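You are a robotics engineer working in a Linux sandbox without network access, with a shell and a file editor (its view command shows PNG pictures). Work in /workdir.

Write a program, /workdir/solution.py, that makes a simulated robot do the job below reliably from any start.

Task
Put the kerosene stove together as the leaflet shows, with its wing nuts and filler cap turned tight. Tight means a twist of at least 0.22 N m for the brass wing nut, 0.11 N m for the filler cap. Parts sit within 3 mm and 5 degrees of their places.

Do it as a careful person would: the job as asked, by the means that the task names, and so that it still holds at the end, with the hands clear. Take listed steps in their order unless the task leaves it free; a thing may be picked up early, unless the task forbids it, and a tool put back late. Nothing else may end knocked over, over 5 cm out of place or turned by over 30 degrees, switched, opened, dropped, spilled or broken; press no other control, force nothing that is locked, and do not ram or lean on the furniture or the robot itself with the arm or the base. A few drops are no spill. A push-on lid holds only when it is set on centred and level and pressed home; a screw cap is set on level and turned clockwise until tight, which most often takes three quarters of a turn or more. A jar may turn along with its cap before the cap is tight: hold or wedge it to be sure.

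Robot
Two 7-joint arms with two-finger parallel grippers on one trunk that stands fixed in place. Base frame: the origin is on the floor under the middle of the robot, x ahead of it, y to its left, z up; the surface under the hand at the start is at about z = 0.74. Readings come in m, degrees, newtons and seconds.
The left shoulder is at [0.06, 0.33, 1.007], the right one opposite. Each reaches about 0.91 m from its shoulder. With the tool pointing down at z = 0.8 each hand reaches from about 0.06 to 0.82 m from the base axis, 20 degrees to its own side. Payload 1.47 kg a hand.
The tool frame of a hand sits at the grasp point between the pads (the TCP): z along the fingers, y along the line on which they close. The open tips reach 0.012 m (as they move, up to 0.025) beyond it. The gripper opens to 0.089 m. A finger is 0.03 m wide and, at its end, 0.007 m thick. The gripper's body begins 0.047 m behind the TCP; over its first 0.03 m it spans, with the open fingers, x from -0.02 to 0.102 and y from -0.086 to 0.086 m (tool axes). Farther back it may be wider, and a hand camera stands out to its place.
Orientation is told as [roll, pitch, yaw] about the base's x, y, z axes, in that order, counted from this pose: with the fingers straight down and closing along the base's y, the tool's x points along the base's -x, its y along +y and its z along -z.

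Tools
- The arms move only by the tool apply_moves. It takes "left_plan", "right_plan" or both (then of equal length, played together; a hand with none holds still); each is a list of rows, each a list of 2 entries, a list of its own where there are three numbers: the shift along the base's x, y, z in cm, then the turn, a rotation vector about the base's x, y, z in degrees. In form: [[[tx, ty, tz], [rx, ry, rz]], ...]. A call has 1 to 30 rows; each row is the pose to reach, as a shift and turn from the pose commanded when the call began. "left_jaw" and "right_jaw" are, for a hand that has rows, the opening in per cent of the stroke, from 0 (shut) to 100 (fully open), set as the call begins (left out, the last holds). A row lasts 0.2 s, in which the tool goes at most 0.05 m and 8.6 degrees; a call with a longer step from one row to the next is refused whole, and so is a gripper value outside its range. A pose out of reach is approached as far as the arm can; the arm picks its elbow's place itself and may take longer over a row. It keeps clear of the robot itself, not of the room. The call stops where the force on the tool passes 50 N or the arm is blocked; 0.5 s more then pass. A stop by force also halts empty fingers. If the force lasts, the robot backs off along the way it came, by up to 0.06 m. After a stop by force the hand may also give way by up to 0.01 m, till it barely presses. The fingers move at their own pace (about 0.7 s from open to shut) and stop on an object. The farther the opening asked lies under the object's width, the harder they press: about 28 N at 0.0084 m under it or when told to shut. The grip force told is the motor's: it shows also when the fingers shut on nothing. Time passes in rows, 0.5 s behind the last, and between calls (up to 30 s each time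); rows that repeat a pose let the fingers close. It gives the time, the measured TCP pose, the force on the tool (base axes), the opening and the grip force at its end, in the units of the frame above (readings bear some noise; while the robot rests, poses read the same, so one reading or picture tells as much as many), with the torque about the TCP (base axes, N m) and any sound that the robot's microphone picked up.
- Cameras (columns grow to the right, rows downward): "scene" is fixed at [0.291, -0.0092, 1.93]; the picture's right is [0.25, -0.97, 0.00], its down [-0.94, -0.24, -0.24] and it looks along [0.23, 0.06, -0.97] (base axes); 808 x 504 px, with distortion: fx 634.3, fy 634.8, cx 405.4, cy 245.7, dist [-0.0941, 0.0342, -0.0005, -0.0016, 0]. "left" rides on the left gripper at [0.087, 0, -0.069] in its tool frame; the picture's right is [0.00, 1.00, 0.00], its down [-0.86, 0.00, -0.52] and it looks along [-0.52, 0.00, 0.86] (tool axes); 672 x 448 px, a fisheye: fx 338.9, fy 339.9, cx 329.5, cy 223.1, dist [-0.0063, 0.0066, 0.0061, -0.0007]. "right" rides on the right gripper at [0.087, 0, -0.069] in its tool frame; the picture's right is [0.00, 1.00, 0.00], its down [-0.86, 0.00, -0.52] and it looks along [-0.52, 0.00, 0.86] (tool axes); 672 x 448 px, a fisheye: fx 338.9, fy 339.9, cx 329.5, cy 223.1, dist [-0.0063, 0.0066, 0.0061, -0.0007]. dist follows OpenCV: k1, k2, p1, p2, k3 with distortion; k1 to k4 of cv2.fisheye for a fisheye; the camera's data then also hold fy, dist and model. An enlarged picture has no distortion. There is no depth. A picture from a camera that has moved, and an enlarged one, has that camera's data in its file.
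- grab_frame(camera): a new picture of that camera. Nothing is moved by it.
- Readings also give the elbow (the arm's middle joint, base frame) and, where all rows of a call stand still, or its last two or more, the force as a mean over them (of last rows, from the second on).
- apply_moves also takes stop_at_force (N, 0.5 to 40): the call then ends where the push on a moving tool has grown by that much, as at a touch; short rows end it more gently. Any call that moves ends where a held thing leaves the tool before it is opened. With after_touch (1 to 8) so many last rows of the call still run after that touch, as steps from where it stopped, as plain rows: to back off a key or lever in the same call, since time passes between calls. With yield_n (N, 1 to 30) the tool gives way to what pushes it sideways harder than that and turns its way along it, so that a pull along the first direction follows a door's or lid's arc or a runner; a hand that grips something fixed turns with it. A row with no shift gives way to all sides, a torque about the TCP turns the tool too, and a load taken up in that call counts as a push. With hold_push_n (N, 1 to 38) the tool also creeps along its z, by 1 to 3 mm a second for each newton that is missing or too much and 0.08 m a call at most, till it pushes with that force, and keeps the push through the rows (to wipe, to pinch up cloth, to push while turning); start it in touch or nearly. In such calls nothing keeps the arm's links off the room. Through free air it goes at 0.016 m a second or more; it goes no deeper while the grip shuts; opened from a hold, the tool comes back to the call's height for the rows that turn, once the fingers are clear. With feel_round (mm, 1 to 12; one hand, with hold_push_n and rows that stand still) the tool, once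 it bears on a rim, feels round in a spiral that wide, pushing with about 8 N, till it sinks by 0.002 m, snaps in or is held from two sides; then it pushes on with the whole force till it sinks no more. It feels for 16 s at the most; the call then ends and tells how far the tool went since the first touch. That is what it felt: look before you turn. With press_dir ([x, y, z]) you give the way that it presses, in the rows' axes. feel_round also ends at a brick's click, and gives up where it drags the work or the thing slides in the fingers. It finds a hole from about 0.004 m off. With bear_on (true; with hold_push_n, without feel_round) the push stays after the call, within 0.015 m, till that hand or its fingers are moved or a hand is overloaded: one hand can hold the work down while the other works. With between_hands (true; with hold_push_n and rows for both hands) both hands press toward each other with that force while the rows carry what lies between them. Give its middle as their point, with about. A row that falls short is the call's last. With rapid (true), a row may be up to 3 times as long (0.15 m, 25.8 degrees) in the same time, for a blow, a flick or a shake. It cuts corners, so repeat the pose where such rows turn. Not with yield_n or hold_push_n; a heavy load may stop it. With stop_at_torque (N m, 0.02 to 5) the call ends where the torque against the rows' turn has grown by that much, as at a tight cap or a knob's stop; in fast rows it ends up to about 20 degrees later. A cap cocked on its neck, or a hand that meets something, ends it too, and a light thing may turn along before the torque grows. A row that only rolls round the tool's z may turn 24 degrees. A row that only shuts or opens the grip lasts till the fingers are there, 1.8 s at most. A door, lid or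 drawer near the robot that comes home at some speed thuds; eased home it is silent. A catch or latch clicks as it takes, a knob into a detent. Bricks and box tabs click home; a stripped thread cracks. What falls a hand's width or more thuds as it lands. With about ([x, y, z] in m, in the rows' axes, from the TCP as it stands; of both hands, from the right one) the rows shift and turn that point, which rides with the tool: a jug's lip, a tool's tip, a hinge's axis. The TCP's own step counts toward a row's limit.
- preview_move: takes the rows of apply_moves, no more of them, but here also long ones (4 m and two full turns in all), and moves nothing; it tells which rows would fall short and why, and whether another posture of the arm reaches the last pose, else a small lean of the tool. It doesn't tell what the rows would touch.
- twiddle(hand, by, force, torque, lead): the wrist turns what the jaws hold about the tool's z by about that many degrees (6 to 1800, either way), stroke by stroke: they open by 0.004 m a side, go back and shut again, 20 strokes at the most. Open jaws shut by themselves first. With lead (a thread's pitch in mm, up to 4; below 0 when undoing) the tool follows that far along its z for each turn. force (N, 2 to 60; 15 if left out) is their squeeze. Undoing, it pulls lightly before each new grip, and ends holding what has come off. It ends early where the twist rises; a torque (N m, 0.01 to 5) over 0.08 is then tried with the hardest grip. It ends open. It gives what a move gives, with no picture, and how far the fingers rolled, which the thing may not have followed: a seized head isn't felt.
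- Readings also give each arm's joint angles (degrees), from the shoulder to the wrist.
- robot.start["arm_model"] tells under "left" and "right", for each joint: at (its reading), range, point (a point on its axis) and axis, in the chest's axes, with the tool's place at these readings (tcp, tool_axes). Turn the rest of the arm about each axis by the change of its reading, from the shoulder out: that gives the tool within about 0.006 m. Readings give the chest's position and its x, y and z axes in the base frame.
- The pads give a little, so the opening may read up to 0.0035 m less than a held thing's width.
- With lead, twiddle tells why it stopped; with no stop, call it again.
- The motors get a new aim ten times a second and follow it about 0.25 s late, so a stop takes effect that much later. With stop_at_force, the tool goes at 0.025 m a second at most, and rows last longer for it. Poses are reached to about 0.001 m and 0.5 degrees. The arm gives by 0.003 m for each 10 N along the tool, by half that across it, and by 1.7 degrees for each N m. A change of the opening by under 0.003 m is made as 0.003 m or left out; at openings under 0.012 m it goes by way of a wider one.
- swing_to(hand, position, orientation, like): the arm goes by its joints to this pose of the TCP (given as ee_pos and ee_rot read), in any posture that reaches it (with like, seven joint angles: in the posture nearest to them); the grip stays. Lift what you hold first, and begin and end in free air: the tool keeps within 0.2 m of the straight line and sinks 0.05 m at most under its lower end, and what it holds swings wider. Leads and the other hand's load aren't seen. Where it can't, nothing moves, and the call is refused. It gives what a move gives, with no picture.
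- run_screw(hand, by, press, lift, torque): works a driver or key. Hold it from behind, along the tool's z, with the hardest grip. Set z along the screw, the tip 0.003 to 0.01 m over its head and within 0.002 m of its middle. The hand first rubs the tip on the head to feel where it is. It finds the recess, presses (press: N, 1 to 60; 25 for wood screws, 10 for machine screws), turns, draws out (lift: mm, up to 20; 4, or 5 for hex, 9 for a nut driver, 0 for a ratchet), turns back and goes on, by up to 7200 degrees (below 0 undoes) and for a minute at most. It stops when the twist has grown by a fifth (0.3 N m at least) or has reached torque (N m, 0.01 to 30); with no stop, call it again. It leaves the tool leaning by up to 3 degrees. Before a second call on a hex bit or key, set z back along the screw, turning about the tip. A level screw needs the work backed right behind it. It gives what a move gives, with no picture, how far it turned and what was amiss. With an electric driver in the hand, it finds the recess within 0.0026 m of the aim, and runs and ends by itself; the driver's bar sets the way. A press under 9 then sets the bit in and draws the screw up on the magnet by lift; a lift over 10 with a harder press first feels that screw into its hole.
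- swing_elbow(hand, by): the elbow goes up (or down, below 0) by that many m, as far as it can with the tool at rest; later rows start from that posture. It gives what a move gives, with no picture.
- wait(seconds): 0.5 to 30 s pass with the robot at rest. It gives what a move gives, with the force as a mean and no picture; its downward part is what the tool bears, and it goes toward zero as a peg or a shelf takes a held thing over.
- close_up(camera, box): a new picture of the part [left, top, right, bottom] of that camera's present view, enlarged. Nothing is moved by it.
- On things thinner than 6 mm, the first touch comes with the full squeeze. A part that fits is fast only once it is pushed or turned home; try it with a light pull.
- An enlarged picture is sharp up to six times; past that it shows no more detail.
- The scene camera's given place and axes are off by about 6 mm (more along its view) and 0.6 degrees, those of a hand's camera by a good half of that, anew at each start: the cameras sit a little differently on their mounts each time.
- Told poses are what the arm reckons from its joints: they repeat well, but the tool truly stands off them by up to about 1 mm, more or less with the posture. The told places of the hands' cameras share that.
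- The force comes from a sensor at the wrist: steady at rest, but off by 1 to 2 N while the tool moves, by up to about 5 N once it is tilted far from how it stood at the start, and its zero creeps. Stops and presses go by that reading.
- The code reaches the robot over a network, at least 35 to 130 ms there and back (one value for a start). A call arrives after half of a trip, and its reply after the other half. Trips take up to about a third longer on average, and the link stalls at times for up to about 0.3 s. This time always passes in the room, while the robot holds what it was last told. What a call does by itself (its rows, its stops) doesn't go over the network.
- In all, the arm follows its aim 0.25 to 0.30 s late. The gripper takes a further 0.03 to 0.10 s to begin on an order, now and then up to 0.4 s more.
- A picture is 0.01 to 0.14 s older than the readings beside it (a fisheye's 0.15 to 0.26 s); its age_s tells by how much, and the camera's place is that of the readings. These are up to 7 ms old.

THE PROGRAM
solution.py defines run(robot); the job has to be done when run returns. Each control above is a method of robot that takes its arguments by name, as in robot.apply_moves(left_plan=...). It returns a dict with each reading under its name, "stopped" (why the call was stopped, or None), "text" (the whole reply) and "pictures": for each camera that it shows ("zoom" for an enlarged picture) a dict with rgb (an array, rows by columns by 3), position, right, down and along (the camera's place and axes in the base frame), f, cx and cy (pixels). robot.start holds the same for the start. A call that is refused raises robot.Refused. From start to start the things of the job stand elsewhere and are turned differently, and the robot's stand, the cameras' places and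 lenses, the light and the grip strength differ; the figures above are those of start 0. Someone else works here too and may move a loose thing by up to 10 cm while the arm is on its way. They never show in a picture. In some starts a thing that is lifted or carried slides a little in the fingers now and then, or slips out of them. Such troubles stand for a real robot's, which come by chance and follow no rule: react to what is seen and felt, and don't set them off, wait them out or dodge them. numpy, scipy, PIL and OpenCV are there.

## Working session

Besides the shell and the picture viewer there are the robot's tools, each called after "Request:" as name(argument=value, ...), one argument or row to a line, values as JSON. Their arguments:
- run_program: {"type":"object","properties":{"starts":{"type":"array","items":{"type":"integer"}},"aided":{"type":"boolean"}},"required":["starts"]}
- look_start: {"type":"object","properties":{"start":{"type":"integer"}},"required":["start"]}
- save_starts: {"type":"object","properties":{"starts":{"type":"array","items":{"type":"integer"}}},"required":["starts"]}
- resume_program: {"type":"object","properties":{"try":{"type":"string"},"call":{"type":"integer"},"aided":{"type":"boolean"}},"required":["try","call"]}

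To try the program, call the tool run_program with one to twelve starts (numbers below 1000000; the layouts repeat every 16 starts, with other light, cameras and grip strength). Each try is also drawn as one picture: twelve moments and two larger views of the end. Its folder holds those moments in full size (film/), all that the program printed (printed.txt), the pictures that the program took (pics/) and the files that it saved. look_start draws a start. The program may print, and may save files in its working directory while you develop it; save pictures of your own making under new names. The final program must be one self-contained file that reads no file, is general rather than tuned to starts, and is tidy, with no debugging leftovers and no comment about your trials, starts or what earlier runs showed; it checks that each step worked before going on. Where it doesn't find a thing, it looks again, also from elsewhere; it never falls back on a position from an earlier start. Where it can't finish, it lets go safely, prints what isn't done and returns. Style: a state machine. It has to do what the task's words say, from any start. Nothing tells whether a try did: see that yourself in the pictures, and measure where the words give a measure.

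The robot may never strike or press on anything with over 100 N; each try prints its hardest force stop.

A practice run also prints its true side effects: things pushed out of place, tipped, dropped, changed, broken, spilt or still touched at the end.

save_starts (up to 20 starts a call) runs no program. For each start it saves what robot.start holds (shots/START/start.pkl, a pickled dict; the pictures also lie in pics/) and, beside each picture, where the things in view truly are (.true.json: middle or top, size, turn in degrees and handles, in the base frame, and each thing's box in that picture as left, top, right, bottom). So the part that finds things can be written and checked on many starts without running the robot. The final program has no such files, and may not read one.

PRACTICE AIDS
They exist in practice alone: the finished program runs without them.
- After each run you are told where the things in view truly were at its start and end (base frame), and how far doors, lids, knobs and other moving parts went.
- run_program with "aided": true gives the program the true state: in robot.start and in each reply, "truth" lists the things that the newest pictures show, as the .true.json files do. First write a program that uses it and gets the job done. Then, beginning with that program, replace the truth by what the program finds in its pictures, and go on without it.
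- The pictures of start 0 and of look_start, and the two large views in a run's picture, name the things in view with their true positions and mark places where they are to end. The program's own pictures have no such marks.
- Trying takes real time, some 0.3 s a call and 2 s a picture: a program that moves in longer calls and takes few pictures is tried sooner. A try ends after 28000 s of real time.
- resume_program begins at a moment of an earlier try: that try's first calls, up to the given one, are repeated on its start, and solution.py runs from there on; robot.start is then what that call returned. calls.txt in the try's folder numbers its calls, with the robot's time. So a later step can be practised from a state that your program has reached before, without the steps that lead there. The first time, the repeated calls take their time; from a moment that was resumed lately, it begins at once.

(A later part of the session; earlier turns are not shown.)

```bash
cd /workdir; cat src/c_vision.py
```

```text
# ------------------------------------------------------------------------------------------------ vision

class View:
    """A picture, with the pose of its camera and of the hand that carries it."""

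    def __init__(self, picture, hand, mount, white):
        axes = np.array([picture["right"], picture["down"], picture["along"]]).T
        self.told = frame(picture["position"])
        self.told[:3, :3] = Rotation.from_matrix(axes).as_matrix()
        self.pose = self.told @ mount
        self.hand, self.white = hand, white
        self.focal = np.array([picture["f"], picture.get("fy", picture["f"])])
        self.centre = np.array([picture["cx"], picture["cy"]])
        self.fisheye = np.array(picture["dist"]) if picture.get("model") == "fisheye" else None
        self.rgb = picture["rgb"]
        self.size = np.array(self.rgb.shape[1::-1])
        self.tones = cv2.GaussianBlur(np.sqrt(self.rgb.astype(np.float32) / 255), (0, 0), 0.8)

    @property
    def eye(self):
        return self.pose[:3, 3]

    def open_field(self):
        """1 where the picture shows the room, 0 where the hand or the lens's rim is in the way."""
        field = (cv2.blur(self.rgb.max(2), (5, 5)) > 3).astype(np.uint8)
        for solid in self.hand.shape.solids:
            pixels = self.project(carry(self.hand.pose, solid.skin(0.02)))
            cv2.fillConvexPoly(field, cv2.convexHull(np.clip(pixels, -3000, 3000).astype(np.int32)), 0)
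        return cv2.erode(field, np.ones((9, 9), np.uint8), borderValue=0).astype(np.float32)

    def pixels(self, seen):
        """Where points given in the camera's frame lie in the picture."""
        if self.fisheye is None:
            return seen[..., :2] / np.maximum(seen[..., 2:], 1e-6) * self.focal + self.centre
        aside = np.maximum(length(seen[..., :2]), 1e-12)
        angle = np.arctan2(aside, seen[..., 2])
        angle = angle * np.polyval([*self.fisheye[::-1], 1], np.minimum(angle, 1.3) ** 2)
        return seen[..., :2] * (angle / aside)[..., None] * self.focal + self.centre

    def project(self, points):
        return self.pixels((points - self.eye) @ self.pose[:3, :3])

    def inside(self, pixels, border=2):
        return ((pixels > border) & (pixels < self.size - 1 - border)).all(-1)

    @staticmethod
    def sample(image, pixels):
        return cv2.remap(image, pixels.astype(np.float32), None, cv2.INTER_LINEAR)

    def visible_edges(self, thing, others):
        """The thing's edge points and tangents, in its own frame, that nothing hides from this camera."""
        eye = carry(inverse(thing.pose), self.eye[None])[0]
        edges = np.vstack([thing.shape.edges] + [flank.outline(eye) for flank in thing.shape.flanks])
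        edges = edges[self.inside(self.project(carry(thing.pose, edges[:, :3])))]
        for blocker in (thing, self.hand, *others):
            edges = edges[~blocker.hides(carry(thing.pose, edges[:, :3]), self.eye)]
        return edges

    def trace(self, placed, edges, reach):
        """Looks across each edge point, up to reach to either side, for the picture's own edge."""
        seen = carry(placed, edges[:, :3])
        pixels = self.pixels(seen)
        along = unit(self.pixels(carry(placed, edges[:, :3] + 0.1 * MM * edges[:, 3:])) - pixels)
        normals = along[:, ::-1] * (1, -1)
        scale = self.focal[0] / np.median(length(seen))
        wide = max(2.0, reach * scale)
        steps = np.arange(-math.ceil(wide) - 1.5, math.ceil(wide) + 1.6, 0.5)
        lines = pixels[:, None] + steps[:, None] * normals[:, None]
        profile = sum(self.sample(self.tones, lines + aside * along[:, None]) for aside in (-1.5, 0, 1.5)) / 3
        contrast, steps = length(profile[:, 4:] - profile[:, :-4]), steps[2:-2]
        before, here, after = contrast[:, :-2], contrast[:, 1:-1], contrast[:, 2:]
        peaks = np.where((here > before) & (here >= after), np.sqrt(here), 0)
        best = np.arange(len(edges)), np.argmax(peaks * np.exp(-(steps[1:-1] / wide) ** 2), 1)
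        bend = np.minimum(before[best] - 2 * here[best] + after[best], -1e-6)
        offsets = steps[1:-1][best[1]] + 0.25 * (before[best] - after[best]) / bend
        found = (peaks[best] ** 2 > 0.025) & self.inside(pixels, wide + 3)
        return pixels + offsets[:, None] * normals, normals, found, scale


@dataclass
class Match:
    """How well a fitted model lies on the picture: the share and the number of its edge points that do."""
    share: float
    count: int


def solve(thing, views, others, place, spread, reaches):
    """Fits parameters so that the thing's edges fall on those of the views.

    place(x) gives the thing's pose in each camera's frame, spread how far each parameter may be from zero,
    reaches how far from the model an edge is looked for in each round.
    """
    spread = np.array(spread, float)
    x = np.zeros(len(spread))
    match = Match(0.0, 0)
    for reach in reaches:
        traced, total = [], 0
        for index, (view, placed) in enumerate(zip(views, place(x * spread))):
            edges = view.visible_edges(thing.at(view.pose @ placed), others)
            if len(edges):
                pixels, normals, found, scale = view.trace(placed, edges, reach)
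                noise = max(0.5, 0.15 * MM * scale)
                traced.append((index, edges[found, :3], pixels[found], normals[found] / noise))
                total += len(edges)

        def misfit(trial):
            poses = place(trial * spread)
            return np.concatenate([np.zeros(0)] + [dot(views[index].pixels(carry(poses[index], points)) - pixels, normals)
                                                   for index, points, pixels, normals in traced])

        errors = misfit(x)
        slopes = np.stack([(misfit(x + 0.01 * axis) - errors) / 0.01 for axis in np.eye(len(x))], 1)
        change = np.zeros(len(x))
        for tolerance in np.geomspace(max(1.0, 4 * reach / MM), 1.0, 6):
            weights = 0.25 / (1 + ((errors + slopes @ change) / tolerance) ** 2) ** 1.5
            change = -np.linalg.solve(slopes.T * weights @ slopes + np.eye(len(x)), slopes.T * weights @ errors + x)
        x += change
        count = int((np.abs(misfit(x)) < 2).sum())
        match = Match(count / max(total, 1), count)
    return x * spread, match


SEEN = 0.4
ON_TABLE = (10 * MM, 10 * MM, 0.1 * MM, 0.05, 0.05, 10)
FINE = np.array([2, 1.2, 0.7, 0.5]) * MM
COARSE = np.r_[4 * MM, 3 * MM, FINE]


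def fit(thing, views, others=(), spread=ON_TABLE, about=None, reaches=FINE):
    """The thing's pose as the views show it, free by spread along and about the axes of the frame about.

    The model's size is a little free too, so that a small error in it isn't taken for a change of distance.
    """
    about = frame(thing.position) if about is None else about
    rest = inverse(about) @ thing.pose
    cameras = [inverse(view.pose) @ about for view in views]
    middle = frame(thing.shape.middle)

    def place(x):
        pose = twist(x[:6]) @ rest @ middle @ np.diag([1 + x[6]] * 3 + [1]) @ inverse(middle)
        return [camera @ pose for camera in cameras]

    x, match = solve(thing, views, others, place, [*spread, 0.3 * MM / thing.shape.reach], reaches)
    pose = about @ twist(x[:6]) @ rest
    if not thing.shape.period:
        pose = pose @ frame(yaw=-bearing((inverse(thing.pose) @ pose)[:3, 0]))
    return pose, match


def best_fit(thing, poses, *arguments):
    """The best of the fits that begin at each of the poses."""
    return max((fit(thing.at(pose), *arguments) for pose in poses), key=lambda fitted: fitted[1].share * fitted[1].count)


def fit_mount(thing, views, others, mount):
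    """The way a hand's camera sits on its mount, from views of one thing from several sides."""
    about = frame(thing.position)
    rest = inverse(about) @ thing.pose

    def place(x):
        pose, seat = about @ twist(x[:6]) @ rest, mount @ twist(x[6:12])
        return [inverse(view.told @ seat @ twist(play)) @ pose for view, play in zip(views, x[12:].reshape(-1, 6))]

    spread = [10 * MM, 10 * MM, 0.3 * MM, 0.03, 0.03, 5] + [3 * MM] * 3 + [0.5] * 3
    spread += ([0.2 * MM] * 3 + [0.03] * 3) * len(views)
    x, match = solve(thing, views, others, place, spread, COARSE)
    return about @ twist(x[:6]) @ rest, mount @ twist(x[6:12]), match


def ramp(values, low, high):
    return np.clip((values - low) / (high - low), 0, 1)


COLOURS = {
    "green": lambda red, blue, light: ramp(-red, 0.1, 0.3),
    "red": lambda red, blue, light: ramp(red, 0.4, 0.65),
    "brass": lambda red, blue, light: ramp(-blue, 0.12, 0.45) * ramp(-red, -0.5, -0.35),
    "wood": lambda red, blue, light: ramp(red, 0.04, 0.11) * ramp(-blue, 0.0, 0.08) * ramp(-red, -0.45, -0.35),
    "black": lambda red, blue, light: ramp(-light, 0.4, 0.9) * ramp(-np.abs(red), -0.3, -0.15),
    "table": lambda red, blue, light: (ramp(-np.abs(red), -0.17, -0.1) * ramp(-np.abs(blue), -0.16, -0.08)
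                                       * ramp(light, -0.8, -0.55)),
}


@dataclass
class Looks:
    """How a part shows from above: round edges and a coloured band at one level (all in mm)."""
    level: float
    circles: tuple = ()
    colour: str = None
    band: tuple = (0, 0)
    half_length: float = 0


LOOKS = {
    "tank": Looks(98, (27, 41, 64)),
    "plate": Looks(7, (62, 120), "green", (66, 116)),
    "pan ring": Looks(10, (54, 72), "black", (56, 70)),
    "chimney": Looks(84, (57, 60)),
    "wide sleeve": Looks(78, (43, 46)),
    "narrow sleeve": Looks(68, (23, 26)),
    "spreader": Looks(9, (28,), "brass", (0, 26)),
    "rack": Looks(28, (), "wood", (0, 23), half_length=97),
    "cap": Looks(17, (15,), "red", (0, 14)),
    "dipstick": Looks(8, (), "red", (0, 7)),
    "nut": Looks(9, (), "brass", (0, 8)),
}
CELL = 2 * MM


def table_colour(views):
    """The colour that one camera gives to the bare table."""
    points = np.array(list(itertools.product(span(0.3, 0.8, 0.01), span(-0.45, 0.45, 0.01), [TABLE])))
    colours = np.vstack([view.sample(view.rgb, pixels[view.inside(pixels)][None])[0]
                         for view in views for pixels in [view.project(points)]]) + 4.0
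    ratio = colours[:, 1] / colours[:, 0]
    plain = colours[(ratio > 0.72) & (ratio < 1.15)]
    return np.median(plain[plain[:, 1] > np.percentile(plain[:, 1], 35)], 0)


def coloured(rgb, white, colour):
    """How much each pixel has the colour, from 0 to 1, judged against the table's."""
    red, green, blue = np.moveaxis(np.log((rgb + np.float32(4)) / white.astype(np.float32)), -1, 0)
    return COLOURS[colour](red - green, blue - green, green)


def from_above(views, window, level):
    """For each view, the window of a level plane as it shows from straight above, and the weight of each cell."""
    cells = np.stack(np.meshgrid(*(np.arange(low, high, CELL) for low, high in zip(*window)), [TABLE + level],
                                 indexing="ij"), -1)[:, :, 0].astype(np.float32)
    for view in views:
        pixels = view.project(cells)
        weight = view.sample(view.open_field, pixels) * (view.focal[0] / length(cells - view.eye) ** 2) ** 2
        if weight.any():
            shrink = max(0.3, 0.4 * CELL * view.focal[0] / (view.eye[2] - TABLE - level))
            yield view, view.sample(cv2.GaussianBlur(view.rgb, (0, 0), shrink), pixels), weight.astype(np.float32)


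def votes(looks, views, window):
    """How much each cell of the window looks like the part's middle, and the best turn of a long part there."""
    sums, total = 0, 1e-3
    for view, rgb, weight in from_above(views, window, looks.level * MM):
        tones = np.sqrt(rgb / np.float32(255))
        down, right = (cv2.Sobel(tones, -1, dx, 1 - dx) / 8 for dx in (0, 1))
        strength = dot(down, down) + dot(right, right) + 0.02 ** 2
        layers = [(dot(down, down) - dot(right, right)) / strength, 2 * dot(down, right) / strength,
                  coloured(rgb, view.white, looks.colour) if looks.colour else 0 * weight]
        sums, total = sums + np.array(layers) * weight, total + weight
    if np.isscalar(sums):
        return np.zeros((1, 1)), np.zeros((1, 1))
    layers = (sums / total).astype(np.float32)
    extent = int((max([*looks.circles, looks.band[1]]) + looks.half_length + 16) * MM / CELL)
    x, y = np.mgrid[-extent:extent + 1, -extent:extent + 1] * CELL / MM

    def spread(layer, kernel):
        return cv2.filter2D(layer, -1, kernel.astype(np.float32), borderType=cv2.BORDER_CONSTANT)

    parts, turns = [], np.zeros(layers[0].shape)
    if looks.circles:
        rings = sum(np.exp(-((np.hypot(x, y) - radius) / 1.5) ** 2) for radius in looks.circles)
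        angle = 2 * np.arctan2(y, x)
        parts.append(spread(layers[0], rings * np.cos(angle) / rings.sum())
                     + spread(layers[1], rings * np.sin(angle) / rings.sum()))
    if looks.colour:
        yaws, scores = np.arange(0, 180 if looks.half_length else 1, 4), []
        for cos, sin in (polar(1, yaw) for yaw in yaws):
            radius = np.hypot(np.maximum(np.abs(x * cos + y * sin) - looks.half_length, 0), y * cos - x * sin)
            band = (radius >= looks.band[0]) & (radius <= looks.band[1])
            rim = (radius > looks.band[1] + 5) & (radius < looks.band[1] + 14)
            scores.append(spread(layers[2], band / band.sum() - rim / rim.sum()))
        parts.append(np.max(scores, 0))
        turns = yaws[np.argmax(scores, 0)]
    return np.prod(np.maximum(parts, 0), 0) ** (1 / len(parts)), turns


def resting(kind):
    """The pose of a part that lies on the table, relative to the spot under the middle that it is found by."""
    return LYING_DIPSTICK if kind == "dipstick" else np.eye(4)


def best_turn(thing, spot, views, yaws):
    """The turn about the spot at which the thing's edges lie on the most contrast."""
    rest = inverse(spot) @ thing.pose
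    above = carry(inverse(thing.pose), thing.position[None] + (0, 0, 9))[0]
    edges = np.vstack([thing.shape.edges] + [flank.outline(above) for flank in thing.shape.flanks])
    poses, score = spot @ frame(yaw=yaws) @ rest, 0
    for view in views:
        pixels = view.project(carry(poses, edges[:, :3]))
        along = unit(view.project(carry(poses, edges[:, :3] + 0.1 * MM * edges[:, 3:])) - pixels)
        reach = max(1.2, 0.8 * MM * view.focal[0] / length(thing.position - view.eye))
        across, lengthwise = (length(view.sample(view.tones, pixels + way) - view.sample(view.tones, pixels - way))
                              for way in (reach * along[..., ::-1] * (1, -1), reach * along))
        clear = view.sample(view.open_field, pixels)
        score = score + (clear * (np.minimum(across, 0.25) - np.minimum(lengthwise, 0.25))).mean(1)
    return poses[np.argmax(score)]


def clearest(views, point, others, count=3):
    """The views that show the point best."""
    def sharpness(view):
        pixel = view.project(point[None])
        hidden = any(thing.hides(point[None], view.eye)[0] for thing in others)
        shown = view.inside(pixel, 15)[0] and view.sample(view.open_field, pixel[None])[0, 0] > 0.5 and not hidden
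        return shown * view.focal[0] * (view.eye[2] - point[2]) / length(view.eye - point) ** 2
    return sorted((view for view in views if sharpness(view) > 0), key=sharpness, reverse=True)[:count]


def search(kind, views, others, window, count=1):
    """The likeliest things of a kind that stand or lie within the window, best first, each with its score."""
    looks, shape = LOOKS[kind], SHAPES[kind]
    border = int((shape.radius + 0.015) / CELL)
    window = np.array(window) + np.array([[-1], [1]]) * border * CELL
    scores, turns = votes(looks, views, window)
    scores[:border] = scores[-border:] = scores[:, :border] = scores[:, -border:] = 0
    found = []
    for _ in range(count + 6):
        cell = np.unravel_index(np.argmax(scores), scores.shape)
        vote = float(scores[cell])
        if vote < 0.06 or (len(found) >= count and vote < 0.6 * found[count - 1][0]):
            break
        cv2.circle(scores, (int(cell[1]), int(cell[0])), int(max(0.022, 0.6 * shape.radius) / CELL), 0, -1)
        spot = frame((*(window[0] + CELL * np.array(cell)), TABLE), yaw=turns[cell])
        thing = Thing(kind, shape, spot @ resting(kind))
        near = [other for other in others if length(other.position - thing.position) < 0.45]
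        chosen = clearest(views, spot[:3, 3] + (0, 0, looks.level * MM), near)
        if not chosen or any(other.distance(spot[None, :3, 3] + (0, 0, 2 * MM))[0] < 2 * MM for other in near):
            continue
        if (shape.period or lean(thing.pose) > 45) and not looks.half_length:
            thing.pose = best_turn(thing, spot, chosen, np.arange(0, shape.period or 360, 1.5))
        reaches = np.r_[np.clip(shape.radius / 15, 2 * MM, 8 * MM), 3 * MM, FINE]
        thing.pose, match = fit_on_table(thing, chosen, near, reaches)
        if any(other.distance(thing.skin).min() < -4 * MM for other in near):
            continue
        found = sorted(found + [(vote * math.sqrt(match.share), thing)], key=lambda entry: -entry[0])
    return found[:count]


def fit_on_table(thing, views, others, reaches=FINE):
    """The pose of a thing that rests on the table."""
    if thing.kind == "rack":
        poses = [thing.pose @ frame((x * MM, 0, 0)) for x in (0, -5, 5, -10, 10)]
        return best_fit(thing, poses, views, others, ON_TABLE, None, reaches)
    if thing.kind != "dipstick":
        return fit(thing, views, others, reaches=reaches)
    head = frame(carry(thing.pose, np.array([[0, 0, 42.25 * MM]]))[0], yaw=bearing(thing.pose[:3, 2]))
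    return fit(thing, views, others, (5 * MM, 5 * MM, 0.2 * MM, 0.01, 1.5, 10), head, reaches)


def wicks_in(rack, views, others):
    """The wicks that stand in the rack, whose holes lie toward one of its ends."""
    def stocked(yaw):
        wicks = [Thing("wick", SHAPES["wick"], rack.pose @ frame(yaw=yaw) @ frame(np.array(hole) * MM))
                 for hole in RACK_HOLES]
        spread = (MM, MM, 0.1 * MM, 0.1, 0.1, 0.1)
        fits = [fit(wick, clearest(views, wick.middle + (0, 0, 0.02), others), others, spread) for wick in wicks]
        return [(wick, match.share) for wick, (_, match) in zip(wicks, fits) if match.share >= SEEN]
    return [wick for wick, _ in max(stocked(0), stocked(180), key=lambda stock: sum(share for _, share in stock))]
```

```bash
cd /workdir; cat src/d_arm.py src/e_bench.py
```

```text
# -------------------------------------------------------------------------------------------------- arms

STROKE = 0.089
CAMERA = frame((0.087, 0, -0.069), pitch=-31.17) @ frame(yaw=90)


def straight(start, end, step=0.04, turn=8.0):
    """Poses along the straight way from one pose to another."""
    shift, rotation = step_between(start, end)
    count = max(1, math.ceil(length(shift) / step), math.ceil(length(rotation) / turn))
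    poses = np.array([twist(np.r_[0, 0, 0, rotation * (index + 1) / count]) @ start for index in range(count)])
    poses[:, :3, 3] = start[:3, 3] + shift * np.arange(1, count + 1)[:, None] / count
    return poses


class Link:
    """The robot and its newest readings."""

    def __init__(self, robot):
        self.robot, self.readings = robot, dict(robot.start)

    def call(self, control, **arguments):
        try:
            reply = getattr(self.robot, control)(**arguments)
        except self.robot.Refused as refusal:
            raise Trouble(f"{control} was refused: {refusal}") from None
        self.readings.update(reply)
        return reply


@dataclass
class Load:
    """What a hand holds, with its pose in the tool frame."""
    thing: Thing
    pose: np.ndarray
    grip: Grip


class Arm:
    """One arm with its gripper and camera."""

    UPPER, FOREARM, HAND = (0.293, 0.0525), (0.3425, 0.0775), (0.247, 0.076)

    def __init__(self, link, side):
        self.link, self.side = link, side
        self.outward = 1 if side == "left" else -1
        self.shoulder = np.array([0.06, 0.33 * self.outward, 1.007])
        self.aim = self.pose
        self.mount = np.eye(4)
        self.white = None
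        self.lens = View(link.readings["pictures"][side], None, self.mount, None)
        self.load = None

    def reading(self, name):
        return np.array(self.link.readings[f"{self.side}_{name}"], float)

    @property
    def pose(self):
        return tool_pose(self.reading("ee_pos"), *self.reading("ee_rot"))

    @property
    def opening(self):
        return float(self.reading("width"))

    @property
    def yaw(self):
        return tool_angles(self.aim)[2]

    @property
    def holding(self):
        return self.load is not None and abs(self.opening - self.load.grip.width) < 4.5 * MM

    def joints(self, poses):
        """The joint angles that give the poses with the elbow straight up, and how much room they leave."""
        across, along = poses[..., :3, 0], poses[..., :3, 2]
        hub = poses[..., :3, 3] - self.HAND[0] * along - self.shoulder
        upper, lower = math.hypot(*self.UPPER), math.hypot(*self.FOREARM)
        kinks = math.atan2(*self.UPPER[::-1]), math.atan2(*self.FOREARM[::-1])
        forearm = unit(hub * (1, 1, 0))
        for _ in range(10):
            offset = unit(forearm - dot(forearm, along)[..., None] * along)
            wrist = hub - self.HAND[1] * offset
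            reach, heading = length(wrist), np.arctan2(wrist[..., 1], wrist[..., 0])
            elbow = np.arccos(np.clip((upper ** 2 + lower ** 2 - reach ** 2) / (2 * upper * lower), -1, 1)) - sum(kinks)
            lift = (np.arctan2(length(wrist[..., :2]), wrist[..., 2]) - kinks[0]
                    - np.arccos(np.clip((upper ** 2 + reach ** 2 - lower ** 2) / (2 * upper * reach), -1, 1)))
            slope = lift + np.pi - elbow
            forearm = np.stack([np.sin(slope) * np.cos(heading), np.sin(slope) * np.sin(heading), np.cos(slope)], -1)
        normal = np.stack([-np.sin(heading), np.cos(heading), 0 * heading], -1)
        hinge = unit(np.cross(forearm, along))
        roll = np.arctan2(dot(np.cross(normal, hinge), forearm), dot(normal, hinge))
        bend = np.arccos(np.clip(dot(forearm, along), -1, 1))
        spin = np.arctan2(dot(np.cross(offset, across), along), dot(offset, across))
        angles = np.degrees(np.stack([heading, lift, 0 * lift, np.pi - elbow, roll, bend, spin], -1))
        room = np.min([(upper + lower - 0.006 - reach) * 400, (length(wrist[..., :2]) - 0.12) * 400,
                       174 - angles[..., 3], angles[..., 5] - 12, 110 - np.abs(angles[..., 4]),
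                       152 - np.abs(angles[..., 6]), 110 - np.abs(angles[..., 0])], 0)
        return angles * np.where(np.arange(7) % 2, 1, -self.outward), room

    def room(self, poses):
        """Roughly how many degrees the tightest joint has to spare at each pose; below zero it is out of reach."""
        return self.joints(poses)[1]

    def within_reach(self, pose, room):
        """The pose, drawn in toward the shoulder or pushed out from it until the joints have that much room."""
        outward = unit((pose[:3, 3] - self.shoulder) * (1, 1, 0))
        poses = frame(np.array(sorted(span(-0.2, 0.12, 0.005), key=abs))[:, None] * outward) @ pose
        return poses[np.argmax(self.room(poses) >= room)]

    def swept(self, waypoints, step=0.04, turn=8.0):
        """Poses along the way through the waypoints, going round the shoulder and never past the wrist's stop."""
        offset, angles = waypoints[:, :3, 3] - self.shoulder, tool_angles(waypoints)
        spin = wrap(angles[:, 2] - bearing(offset) - 180)
        knots = np.column_stack([bearing(offset), length(offset[:, :2]), offset[:, 2], angles[:, :2], spin])
        shares = np.linspace(0, len(knots) - 1, 60 * len(knots) - 59)
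        for _ in range(2):
            heading, radius, height, roll, pitch, spin = (np.interp(shares, range(len(knots)), k) for k in knots.T)
            offset = np.column_stack([radius * np.cos(np.radians(heading)), radius * np.sin(np.radians(heading)), height])
            poses = tool_pose(self.shoulder + offset, roll, pitch, spin + heading + 180)
            shifts, turns = step_between(poses[:-1], poses[1:])
            rows = np.r_[0, np.cumsum(np.maximum(length(shifts) / step, length(turns) / turn) + 1e-9)]
            shares = np.interp(np.linspace(0, rows[-1], math.ceil(rows[-1]) + 1), rows, shares)
        return poses[1:]

    def follow(self, poses, opening=None, **options):
        """Goes through the poses, one a row; tells why the robot stopped on the way, if it did."""
        poses = np.reshape(poses, (-1, 4, 4))
        if opening is not None:
            options[f"{self.side}_jaw"] = float(np.clip(100 * opening / STROKE, 0, 100))
        while len(poses):
            shifts, turns = step_between(self.aim, poses[:30])
            for index in range(1, len(turns)):
                if length(turns[index] - turns[index - 1]) > 180:
                    turns[index] *= 1 - 360 / length(turns[index])
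            count = max(1, int(np.argmax(np.r_[length(turns), 360] > 200)))
            rows = [[(100 * shift).tolist(), turn.tolist()] for shift, turn in zip(shifts[:count], turns[:count])]
            stopped = self.link.call("apply_moves", **{f"{self.side}_plan": rows}, **options)["stopped"]
            self.aim, poses = poses[count - 1], poses[count:]
            if stopped or not self.is_at(self.aim):
                self.aim = self.pose
                return stopped or "it fell short"
        return None

    def is_at(self, pose):
        shift, turn = step_between(self.pose, pose)
        return length(shift) < 8 * MM and length(turn) < 5

    @property
    def twisted(self):
        """Whether the shoulder has wound itself up, so that its first joint may soon reach a stop."""
        return abs(self.reading("joint angles")[0] - self.joints(self.pose)[0][0]) > 80

    def go(self, pose, opening=None, step=0.04, **options):
        return self.follow(straight(self.aim, pose, step), opening, **options)

    def touch(self, pose, force=4.0):
        """Goes slowly toward the pose; tells whether it met something on the way."""
        return bool(self.go(pose, step=5 * MM, stop_at_force=force))

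    def set_jaws(self, opening):
        self.follow(self.aim, opening)

    def settle(self, pose):
        """Goes to a nearby pose and works off the play of the joints."""
        if self.go(pose, step=0.015):
            raise Trouble(f"the {self.side} hand was stopped while lining up")
        for _ in range(3):
            shift = step_between(self.pose, pose)[0][:2]
            if length(shift) < 0.4 * MM:
                return
            self.follow(shifted(pose, *0.5 * shift))
            self.aim = pose

    def roll(self, pose, angle, pace, **options):
        """Takes up the pose, then turns the wrist clockwise by the angle, at most by pace in a row."""
        poses = pose @ frame(yaw=span(0, angle, pace))
        return self.follow([*straight(self.aim, pose), *poses[1:], poses[-1]], **options)

    def rise(self, height):
        """Goes straight up, by as much of the height as is within reach."""
        poses = straight(self.aim, shifted(self.aim, z=height), 0.02)
        poses = poses[:max(1, int(np.argmin(np.r_[self.room(poses), -np.inf] > min(0, self.room(self.aim) - 1))))]
        return self.follow([*poses, poses[-1]])

    def swing(self, pose):
        """Goes by the joints to a pose in free air, into the posture with the elbow up."""
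        reply = self.link.call("swing_to", hand=self.side, position=pose[:3, 3].tolist(),
                               orientation=tool_angles(pose).tolist(), like=self.joints(pose)[0].tolist())
        self.aim = self.pose if reply["stopped"] else pose
        if reply["stopped"]:
            raise Trouble(f"the {self.side} arm was stopped in a swing ({reply['stopped']})")

    @property
    def rest_pose(self):
        return self.round_shoulder(22, 0.31, 1.16)

    def round_shoulder(self, heading, radius, height, pitch=0.0):
        """A pose with the camera on the far side; the heading counts toward the arm's own side."""
        heading *= self.outward
        return tool_pose((*(self.shoulder[:2] + polar(radius, heading)), height), 0, pitch, heading + 180)

    def hand(self, pose=None, opening=None):
        shape = hand_shape(self.opening if opening is None else opening)
        return Thing("hand", shape, self.pose if pose is None else pose)

    def look(self, points=None):
        """A picture from the hand's camera: the whole view, or an enlarged one round the points."""
        if points is None:
            picture = self.link.call("grab_frame", camera=self.side)["pictures"][self.side]
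            return View(picture, self.hand(), self.mount, self.white)
        pixels, size = self.lens.pixels(carry(inverse(self.pose @ CAMERA @ self.mount), points)), self.lens.size
        low, high = np.clip(pixels.min(0) - 8, 0, size), np.clip(pixels.max(0) + 8, 0, size)
        half = np.clip((high - low).max() / 2, 45, size.min() / 2)
        middle = np.clip((low + high) / 2, half, size - half)
        box = [int(value) for value in (*(middle - half), *(middle + half))]
        picture = self.link.call("close_up", camera=self.side, box=box)["pictures"]["zoom"]
        return View(picture, self.hand(), self.mount, self.white)


# ------------------------------------------------------------------------------------ the table and paths

ROOMY = 0.03
LIFT = 0.095
HEADROOM = TABLE + 0.265


def footprint(*things):
    return cv2.convexHull(np.vstack([thing.skin for thing in things])[:, :2].astype(np.float32))[:, 0]


def outside(outline, point):
    """How far the point lies outside the outline; inside it is below zero."""
    return -cv2.pointPolygonTest(outline, (float(point[0]), float(point[1])), True)


def gap(one, other):
    return min(outside(outline, point) for outline, points in ((one, other), (other, one)) for point in points)


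class Bench:
    """What stands where, and the ways round it.

    The parts' common outline lies on the table, and neither the leaflet nor a wall stands within it.
    """

    def __init__(self, arms):
        self.arms = arms
        self.things = []
        self.holders = {}
        self.stake_out(np.float32([(0.1, -0.3), (0.7, -0.3), (0.7, 0.4), (0.1, 0.4)]))

    def stake_out(self, outline):
        """Notes the outline, and how far back and to the sides the hands may go."""
        xs, ys = np.linspace(outline, np.roll(outline, 1, 0), 30).reshape(-1, 2).T
        self.outline, self.across = outline, span(ys.min(), ys.max(), 0.02)
        self.back = np.where(np.abs(ys - self.across[:, None]) < 0.15, xs, 0).max(1) + 0.09
        self.sides = min(ys.min() - 0.22, -0.6), max(ys.max() + 0.22, 0.6)

    def all(self, kind):
        return [thing for thing in self.things if thing.kind == kind]

    @property
    def tank(self):
        return self.all("tank")[0]

    def others(self, *left_out):
        return [thing for thing in self.things if thing not in left_out]

    def contents(self, holder):
        return [part for part in self.holders if self.holders[part] is holder]

    def put(self, thing, pose):
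        """Notes a thing's pose; what sits in or on it goes along."""
        for part in self.contents(thing):
            part.pose = pose @ inverse(thing.pose) @ part.pose
        thing.pose = pose

    def loose(self, kind):
        return [thing for thing in self.all(kind) if self.holders.get(thing) is not self.tank]

    def forget(self, thing):
        for part in (*self.contents(thing), thing):
            self.things.remove(part)
            self.holders.pop(part, None)

    def clearance(self, poses, opening, obstacles, load=None):
        """How near the hand and its load come to anything at each pose; only the fingertips may near the table."""
        skin = hand_shape(opening).skin
        body = np.flatnonzero(skin[:, 2] < -0.015)
        if load:
            shape = load.thing.shape
            skin = np.vstack([skin, carry(load.pose, shape.skin[::max(1, len(shape.skin) // 600)])])
        points = carry(poses, skin)
        x, y, z = np.moveaxis(points, -1, 0).copy()
        nearest = np.maximum(np.interp(y, self.across, self.back) - x, z - HEADROOM).clip(max=ROOMY)
        nearest = np.minimum(nearest, np.minimum(y - self.sides[0], self.sides[1] - y))
        for thing in obstacles:
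            low, high = thing.extent(ROOMY)
            near = (z < high[2]) & (y > low[1]) & (y < high[1]) & (x > low[0]) & (x < high[0])
            if near.any():
                nearest[near] = np.minimum(nearest[near], thing.distance(points[near], ROOMY))
        return np.minimum(nearest.min(-1), z[:, body].min(-1) - TABLE - 8 * MM)

    def obstacles(self, arm):
        return self.others(arm.load and arm.load.thing) + [other.hand() for other in self.arms if other is not arm]

    @staticmethod
    def route(arm, ends, clearance):
        """The rows of a way from one end to the other, up, across and down, or None if none is free."""
        slack, tightest = clearance(ends), min(0, arm.room(ends).min() - 1)

        def ways():
            if length(ends[1, :2, 3] - ends[0, :2, 3]) < 0.05:
                yield ends
            for height, room in itertools.product(np.arange(ends[:, 2, 3].max(), 1.24, 0.035), (2, 15)):
                climbs = [[arm.within_reach(shifted(end, z=share * (height - end[2, 3])), share * room)
                           for share in (0.25, 0.5, 0.75, 1)] for end in ends]
                yield np.array([ends[0], *climbs[0], *climbs[1][::-1], ends[1]])

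        for way in ways():
            poses = arm.swept(way, 0.015, 6)
            allowed = [room + 0.2 * (length(shifts[:, :2]) + 2 * MM * length(turns))
                       for room, (shifts, turns) in zip(slack, (step_between(poses, end) for end in ends))]
            needed = np.minimum(np.min(allowed, 0), ROOMY) - 3 * MM
            if arm.room(poses).min() >= tightest and all(
                    (clearance(poses[part::4]) >= needed[part::4]).all() for part in range(min(4, len(poses)))):
                return arm.swept(way)
        return None

    def move(self, arm, goal, opening=None):
        """Takes the hand, and what it holds, to the goal, if need be by way of its rest pose."""
        widest, obstacles = max(arm.opening, opening or 0), self.obstacles(arm)
        for stops in ([arm.aim, goal], [arm.aim, arm.rest_pose, goal]):
            legs = [self.route(arm, np.array(ends), lambda poses: self.clearance(poses, widest, obstacles, arm.load))
                    for ends in zip(stops, stops[1:])]
            if all(leg is not None for leg in legs):
                stopped = arm.follow(np.vstack([*legs, goal[None]]), opening)
                if stopped:
                    raise Trouble(f"the {arm.side} hand was stopped on its way ({stopped})")
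                return
        raise Trouble(f"the {arm.side} hand has no free way")

    def park(self, arm):
        try:
            if not arm.is_at(arm.rest_pose):
                self.move(arm, arm.rest_pose)
        except Trouble:
            if not arm.twisted or arm.aim[2, 3] < HEADROOM + 0.1:
                raise
        if arm.twisted:
            arm.swing(arm.rest_pose)

    def travel(self, arm, goal, opening=None):
        """Moves one hand, with the other one out of the way."""
        for other in self.arms:
            if other is not arm or (arm.twisted and not arm.load):
                self.park(other)
        self.move(arm, goal, opening)

    def viewpoints(self, arm, point, distances):
        """Free poses from which the hand's camera faces the point, with the camera's lean from upright for each."""
        grid = np.array(list(itertools.product(range(0, 360, 20), (-15, 0, 15, 30, 45), (-25, 0, 25), distances)))
        poses = tool_pose((0, 0, 0), grid[:, 2], grid[:, 1], grid[:, 0])
        cameras = poses @ CAMERA
        poses[:, :3, 3] = point - grid[:, 3:] * cameras[:, :3, 2] - cameras[:, :3, 3]
        poses = poses[(arm.room(poses) > 8) & (poses[:, 2, 3] > TABLE + 0.14)]
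        if len(poses):
            poses = poses[self.clearance(poses, arm.opening, self.obstacles(arm)) >= ROOMY]
        return poses, np.degrees(np.arccos(-(poses @ CAMERA)[:, 2, 2]))
```

```bash
cd /workdir; cat src/f_planner.py; cat dev/hooks.py
```

```text
# ---------------------------------------------------------------------------------------------- planning

POST_REACH = 0.665
SLID = ("tank", "rack")


@dataclass
class Errand:
    """A part's way to its seat or to another place on the table; the tank and the rack are slid there."""
    thing: Thing
    arm: Arm
    grip: Grip
    goal: np.ndarray
    seat: Seat
    effort: float

    def is_like(self, thing, arm, grip):
        return self.thing is thing and self.arm is arm and abs(self.grip.pose[2] - grip.pose[2]).max() < 1e-6


class Planner:
    """Chooses what to move next, with which hand and by which grip."""

    def __init__(self, bench):
        self.bench, self.arms = bench, bench.arms
        self.failures = []

    def effort(self, arm, poses, opening, lift, obstacles):
        """What speaks against each pose of the hand and the way straight up from it: infinite where it can't be."""
        room = np.minimum(arm.room(poses), arm.room(shifted(poses, z=lift)))
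        leans = np.degrees(np.arccos(np.clip(-poses[:, 2, 2], -1, 1)))
        efforts = np.where(room > 0, np.maximum(0, 25 - room) / 10 + np.maximum(0, leans - 35) / 4, np.inf)
        gaps = np.where(room > 0, ROOMY, 0)
        for height in (0, 0.025, 0.05, 0.08, 0.11, 0.14, 0.17, 0.2):
            free = gaps > MM
            if free.any():
                gaps[free] = np.minimum(gaps[free], self.bench.clearance(shifted(poses[free], z=height), opening, obstacles))
        return efforts + np.where(gaps > MM, np.maximum(0, 8 * MM - gaps) / (4 * MM), np.inf)

    def errand(self, thing, goals=(), seat=ON_THE_TABLE, obstacles=None):
        """The easiest way to pick a thing up and to put it at one of the goals, if there are any; or None.

        With obstacles of its own the errand is only a supposed one, and its paths aren't checked.
        """
        grips, turns = GRIPS[thing.kind]
        supposed = obstacles is not None or not len(goals)
        if obstacles is None:
            obstacles = self.bench.others(thing, *self.bench.contents(thing))
        best = Errand(thing, None, None, None, seat, np.inf)
        for grip, arm in itertools.product(grips, self.arms):
            cost = grip.cost + sum(failed.is_like(thing, arm, grip) for failed in self.failures)
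            if best.effort <= cost:
                continue
            holds = frame(yaw=np.array(turns)) @ grip.pose
            efforts = cost + self.effort(arm, thing.pose @ holds, grip.opening, LIFT, obstacles)
            known, options = {}, []
            for index in np.argsort(efforts):
                if efforts[index] >= min([best.effort] + [option.effort + 0.5 for option in options]):
                    break
                there = [0.0]
                if len(goals):
                    poses = shifted(goals @ holds[index], z=seat.rest)
                    keys = [tuple(np.round(pose, 4).flat) for pose in poses]
                    if any(key not in known for key in keys):
                        known.update(zip(keys, self.effort(arm, poses, grip.release, seat.hover * MM - seat.rest, obstacles)))
                    there = [known[key] for key in keys]
                goal = goals[np.argmin(there)] if len(goals) else None
                options.append(Errand(thing, arm, grip.turned(turns[index]), goal, seat, efforts[index] + min(there)))
            options = sorted((option for option in options if option.effort < best.effort), key=lambda option: option.effort)
            best = next((option for option in options[:2] if supposed or self.has_paths(option, obstacles)), best)
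        return best if best.arm else None

    def has_paths(self, errand, obstacles):
        arm, grip = errand.arm, errand.grip
        load = Load(errand.thing, inverse(grip.pose), grip)
        obstacles = obstacles + [other.hand(other.rest_pose, STROKE) for other in self.arms if other is not arm]
        above = shifted(errand.thing.pose @ grip.pose, z=LIFT)
        there = shifted(errand.goal @ grip.pose, z=errand.seat.hover * MM)
        legs = [(arm.rest_pose, above, grip.opening, None)]
        if errand.thing.kind not in SLID:
            legs.append((above, there, grip.width, load))
        return all(self.bench.route(arm, np.array(ends), lambda poses: self.bench.clearance(poses, opening, obstacles, held))
                   is not None for *ends, opening, held in legs)

    def to_seat(self, thing, seat, obstacles=None):
        return self.errand(thing, self.bench.tank.pose @ seat.pose(np.array(seat.yaws)), seat, obstacles)

    def next_errand(self, seat):
        """The errand that fills the seat, or one that has to come before it."""
        first = self.fetch_tank_near() if not self.bench.contents(self.bench.tank) else None
        if seat.kind == "plate":
            first = self.clear_under_plate(seat)
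        if first:
            return first
        parts = self.bench.loose(seat.kind)
        errands = filter(None, (self.to_seat(part, seat) for part in parts))
        errand = next(errands, None) if seat.kind == "wick" else min(errands, key=lambda e: e.effort, default=None)
        for part in parts:
            errand = errand or (self.relay(part, seat) if self.errand(part) else self.uncover(part))
        if not errand:
            raise Trouble(f"no hand can bring the {seat.kind} to its place")
        return errand

    def spots(self, thing, kept_free=()):
        """Free places for the thing on the table, the best first."""
        outlines = [footprint(other) for other in self.bench.others(thing)] + list(kept_free)
        tank, radius, rated = self.bench.tank, thing.shape.reach, []
        for spot in itertools.product(span(0.24, 0.76, 0.02), span(-0.5, 0.6, 0.02), [TABLE]):
            if outside(self.bench.outline, spot) < -radius:
                room = min(length(spot - tank.position) - 0.17, *(outside(outline, spot) for outline in outlines)) - radius
                farthest = max(length(arm.shoulder[:2] - spot[:2]) for arm in self.arms)
                if room > 0.015:
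                    rated.append((0.15 * farthest - min(room, 0.06), spot))
        chosen = []
        for _, spot in sorted(rated):
            if all(length(other - spot) > 0.06 for other in chosen):
                chosen.append(np.array(spot))
        return chosen[:16]

    def relay(self, thing, seat=None, kept_free=()):
        """An errand that puts the thing where it is easy to pick up again and, if given, to take to its seat."""
        obstacles = self.bench.others(thing)
        for spot in self.spots(thing, kept_free):
            goals = frame(spot, yaw=np.arange(0, 360, 30)) @ resting(thing.kind)
            if not self.errand(thing, goals):
                continue
            onward = [self.to_seat(thing.at(goal), seat, obstacles) if seat else self.errand(thing.at(goal), obstacles=obstacles)
                      for goal in (goals if thing.shape.period or thing.kind == "dipstick" else goals[:1])]
            efforts = np.resize([errand.effort if errand else np.inf for errand in onward], len(goals))
            for tolerance in (0.5, 2, 5):
                usable = goals[efforts < efforts.min() + tolerance]
                errand = len(usable) and self.errand(thing, usable)
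                if errand:
                    return errand
        return None

    def fetch_tank_near(self):
        """An errand toward having all three posts within reach of an upright hand, or None if they are."""
        tank = self.bench.tank
        posts = carry(tank.pose, np.c_[POSTS, [0] * 3] * MM)[:, :2]

        def farthest(shift):
            return np.min([length(posts + shift - arm.shoulder[:2]) for arm in self.arms], 0).max()

        if farthest(0) < POST_REACH + 0.01:
            return None
        outlines = {thing: footprint(thing) for thing in self.bench.others(tank, *self.bench.holders)}
        base, options = footprint(tank), []
        for shift in np.array(list(itertools.product(span(-0.2, 0.04, 0.01), span(-0.16, 0.16, 0.01))), np.float32):
            if POST_REACH - 0.03 < farthest(shift) < POST_REACH and outside(self.bench.outline, tank.position[:2] + shift) < -0.055:
                swept = cv2.convexHull(np.vstack([base, base + shift]))[:, 0]
                blockers = [thing for thing, outline in outlines.items()
                            if gap(swept, outline) < 6 * MM or gap(base + shift, outline) < min(0.03, gap(base, outline))]
                options.append((length(shift) + sum(0.02 + 3 * thing.shape.reach for thing in blockers), shift, swept, blockers))
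        for _, shift, swept, blockers in sorted(options, key=lambda option: option[0])[:12]:
            if not blockers:
                errand = self.errand(tank, shifted(tank.pose, *shift)[None])
            else:
                errand = blockers[0].kind != "rack" and self.relay(blockers[0], kept_free=[swept])
            if errand:
                return errand
        raise Trouble("the tank is out of reach and can't be drawn nearer")

    def clear_under_plate(self, seat):
        """An errand that moves a nut or the pan ring from where the seated plate would bar the way to it, or None."""
        plate = Thing("plate", SHAPES["plate"], self.bench.tank.pose @ seat.pose())
        for part in self.bench.loose("nut") + self.bench.loose("pan ring"):
            now = self.errand(part)
            then = self.errand(part, obstacles=[plate, *self.bench.others(part, *self.bench.all("plate"))])
            if now and (not then or then.effort > now.effort + 1):
                errand = self.relay(part)
                if errand:
                    return errand
        return None

    def uncover(self, part):
        """An errand that moves a neighbour away from a part which no hand can get at, or None."""
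        outline = footprint(part)
        neighbours = self.bench.others(part, self.bench.tank, *self.bench.holders)
        for blocker in sorted(neighbours, key=lambda thing: gap(footprint(thing), outline))[:3]:
            rest = self.bench.others(part, blocker, *self.bench.contents(blocker))
            if self.errand(part, obstacles=rest):
                errand = self.nudge(blocker, part, rest) if blocker.kind == "rack" else self.relay(blocker, None, [outline])
                if errand:
                    return errand
        return None

    def nudge(self, rack, part, rest):
        """An errand that slides the rack a little, so that the part beside it can be picked up."""
        options = []
        for distance, heading in itertools.product((0.02, 0.035), range(0, 360, 45)):
            moved = rack.at(shifted(rack.pose, *polar(distance, bearing(rack.pose[:3, 0]) + heading)))
            on_table = outside(self.bench.outline, moved.position) < max(-0.025, outside(self.bench.outline, rack.position))
            if on_table and all(gap(footprint(rack, moved), footprint(thing)) > min(5 * MM, gap(footprint(rack), footprint(thing)) - MM)
                                for thing in (part, *rest)):
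                afterwards, errand = self.errand(part, obstacles=[moved, *rest]), self.errand(rack, moved.pose[None])
                if afterwards and errand:
                    options.append((afterwards.effort + 20 * distance, errand))
        return min(options, key=lambda option: option[0], default=(0, None))[1]

    def set_down(self, arm):
        """An errand that puts what the hand holds on a free place of the table, or None."""
        thing, obstacles = arm.load.thing, self.bench.others(arm.load.thing)
        for spot in self.spots(thing):
            goals = frame(spot, yaw=np.array(ANY_TURN)) @ resting(thing.kind)
            efforts = self.effort(arm, goals @ inverse(arm.load.pose), arm.load.grip.release, LIFT, obstacles)
            if efforts.min() < np.inf:
                return Errand(thing, arm, arm.load.grip, goals[np.argmin(efforts)], ON_THE_TABLE, efforts.min())
        return None

    def turning_room(self, thing, point, thread):
        """The hand that can turn farthest with its TCP at the point, with the highest and the lowest free yaw."""
        arcs = []
        for arm in self.arms:
            yaws = bearing(point - arm.shoulder) + 180 + np.arange(-145, 146, 5)
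            efforts = self.effort(arm, tool_pose(point, yaw=yaws), thread.wide * MM, 0.02, self.bench.others(thing))
            for free, run in itertools.groupby(zip(yaws, efforts), lambda entry: entry[1] < 4):
                run = np.array(list(run))
                if free:
                    arcs.append((min(np.ptp(run[:, 0]), 250) - 10 * run[:, 1].mean(), arm, run[-1, 0], run[0, 0]))
        _, arm, high, low = max(arcs, key=lambda arc: arc[0], default=(0, None, 0, 0))
        if high - low < (195 if thread.winged else 30):
            raise Trouble(f"no hand has room to turn the {thing.kind}")
        excess = max(0, high - low - 220) / 2
        return arm, high - excess, low + excess


# ---- development hooks
import pickle as _pk, time as _time, sys as _sys, os as _os, builtins as _bi, traceback as _tb
np.set_printoptions(precision=4,suppress=True,linewidth=170)
_log=open('log.txt','w',buffering=1); _n=[0]; _t0=_time.time(); _B=[None]
def log(*a): _bi.print(*a,file=_log)
def print(*a):
    log('>>',*a)
    if not a[0].startswith('Done'): _bi.print(f'#{_n[0]}',*a)
def mm(p): return (np.asarray(p)*1000).round(1)
_call=Link.call
def _f(v,d=1,k=1): return ','.join(f'{x*k:.{d}f}' for x in v)
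def _logged(self,control,**k):
    r=_call(self,control,**k); _n[0]+=1
    if control in('grab_frame','close_up'): return r
    side='left' if 'left_plan' in k or k.get('hand')=='left' else 'right' if 'right_plan' in k or k.get('hand')=='right' else getattr(self,'side','left'); self.side=side
    g=lambda n:r.get(f'{side}_{n}')
    opts=' '.join(f"{a.split('_')[-1]}={b:.3g}" if isinstance(b,float) else f"{a.split('_')[-1]}={b}" for a,b in k.items() if 'plan' not in a and a not in('like','position','orientation','hand'))
    st=(r['stopped'] or ''); st=st.split('): ')[-1][:26] if st else ''
    log(f"#{_n[0]} t{r['time']:.0f} {side[0]}{len(k.get(side+'_plan',[])) or control} {opts} P{_f(g('ee_pos'),1,1000)} R{_f(g('ee_rot'))} F{_f(g('ft_force'))} T{_f(g('wrist_torque'),2)} w{g('width')*1000:.1f}/{g('grip_force'):.0f} {st}",*[f'SOUND {v}' for a,v in r.items() if 'sound' in a],'| q',_f(g('joint angles'),0))
    return r
Link.call=_logged
def overlay(name,v,things,others=(),scale=1):
    im=cv2.resize(v.rgb,None,fx=scale,fy=scale,interpolation=cv2.INTER_CUBIC)
    for t in things:
        e=v.visible_edges(t,[o for o in others if o is not t])
        for u in v.project(carry(t.pose,e[:,:3])): cv2.circle(im,tuple((((u+0.5)*scale-0.5)*16).round().astype(int).tolist()),12,(0,255,255),-1,cv2.LINE_AA,4)
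    cv2.imwrite(f'o{_n[0]:04d}_{name.replace(" ","_")}.jpg',im[...,::-1])
class _P(_pk.Pickler):
    def persistent_id(s,o):
        if isinstance(o,type) and globals().get(o.__name__) is o and o.__module__==Link.__module__: return ('c',o.__name__)
        if isinstance(o,Shape):
            for k,v in SHAPES.items():
                if v is o: return ('s',k)
        if isinstance(o,Seat): return ('l',(LEAFLET+[ON_THE_TABLE]).index(o))
        if o is s.robot: return ('r',0)
        if isinstance(o,np.ndarray) and o.size>50000: return ('n',0)
class _U(_pk.Unpickler):
    def persistent_load(s,p): return globals()[p[1]] if p[0]=='c' else SHAPES[p[1]] if p[0]=='s' else (LEAFLET+[ON_THE_TABLE])[p[1]] if p[0]=='l' else None if p[0]=='n' else s.robot
def save(b,name):
    with open(f'{name}.pkl','wb') as f:
        p=_P(f); p.robot=b.link.robot; p.dump((b,_n[0]))
def restore(path,robot):
    u=_U(open('/workdir/runs/'+path+'.pkl','rb')); u.robot=robot
    b,_n[0]=u.load(); b.link.readings.update(robot.start); _B[0]=b
    for a in b.arms:
        if length(a.aim[:3,3]-a.pose[:3,3])>0.003: log('REPLAY DIVERGED',desc(a.aim),desc(a.pose)); a.aim=a.pose
    return b
def desc(p): return f"[{_f(p[:3,3],1,1000)} | {_f(Rotation.from_matrix(p[:3,:3]).as_euler('xyz',degrees=True))}]"
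Match.__repr__=lambda m:f'M({m.share:.2f},{m.count})'
def shot(a,name,half=0.045,z=0.02):
    v=a.look(carry(a.pose,np.array([[0,-half,z],[0,half,z]]))); cv2.imwrite(f's{_n[0]:04d}_{name}.jpg',v.rgb[...,::-1]); return v
def _state(name):
    f=getattr(Builder,name)
    def g(self):
        _B[0]=self; c=_time.process_time()
        if name=='plan': save(self,f'p{_n[0]:04d}')
        log('==',name,self.seats[0].kind if self.seats else '',f'real {_time.time()-_t0:.0f}')
        r=f(self); e=self.errand
        if name=='plan' and r is State.FETCH: log('  errand',e.thing.kind,e.arm.side,'seat' if e.seat is not ON_THE_TABLE else 'RELAY '+desc(e.goal),f'{e.effort:.1f}',_f(tool_angles(e.thing.pose@e.grip.pose),0),'->',_f(tool_angles(self.target@e.grip.pose),0),f'cpu {_time.process_time()-c:.0f}')
        return r
    setattr(Builder,name,g)
for _s in State:
    if _s is not State.END: _state(_s.value)
_depth=[0]; _solve=solve; _x=[None]
def solve(*a):
    r=_solve(*a); _x[0]=r[0]; return r
def _traced(name):
    f=globals()[name]
    def g(thing,*a,**k):
        _depth[0]+=1
        try: r=f(thing,*a,**k)
        finally: _depth[0]-=1
        if not _depth[0]:
            who=_sys._getframe(1).f_code.co_name
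            if name=='search': log('  search',who,thing,[(round(s,2),desc(t.pose)) for s,t in r])
            elif name=='fit_mount': log('  mount',desc(r[0]),desc(r[1]),r[2])
            elif name=='wicks_in': log('  wicks',[_f(w.position[:2],0,1000) for w in r])
            else:
                views=a[1] if name=='best_fit' else a[0]; d=step_between(thing.pose,r[0]); R=np.eye(3)
                if who=='look_at_load': R=views[0].hand.pose[:3,:3]
                log(f'  {name} {who} {thing.kind} {r[1]} d{_f(d[0]@R,1,1000)} r{_f(d[1]@R)} s{_x[0][6]*100:.1f}')
                if who!='review' or r[1].share<SEEN: overlay(f'{who}_{thing.kind}',views[0],[thing.at(r[0])],_B[0].bench.others(thing))
        return r
    globals()[name]=g
for _s in ('fit','best_fit','fit_on_table','search','fit_mount','wicks_in'): _traced(_s)
```

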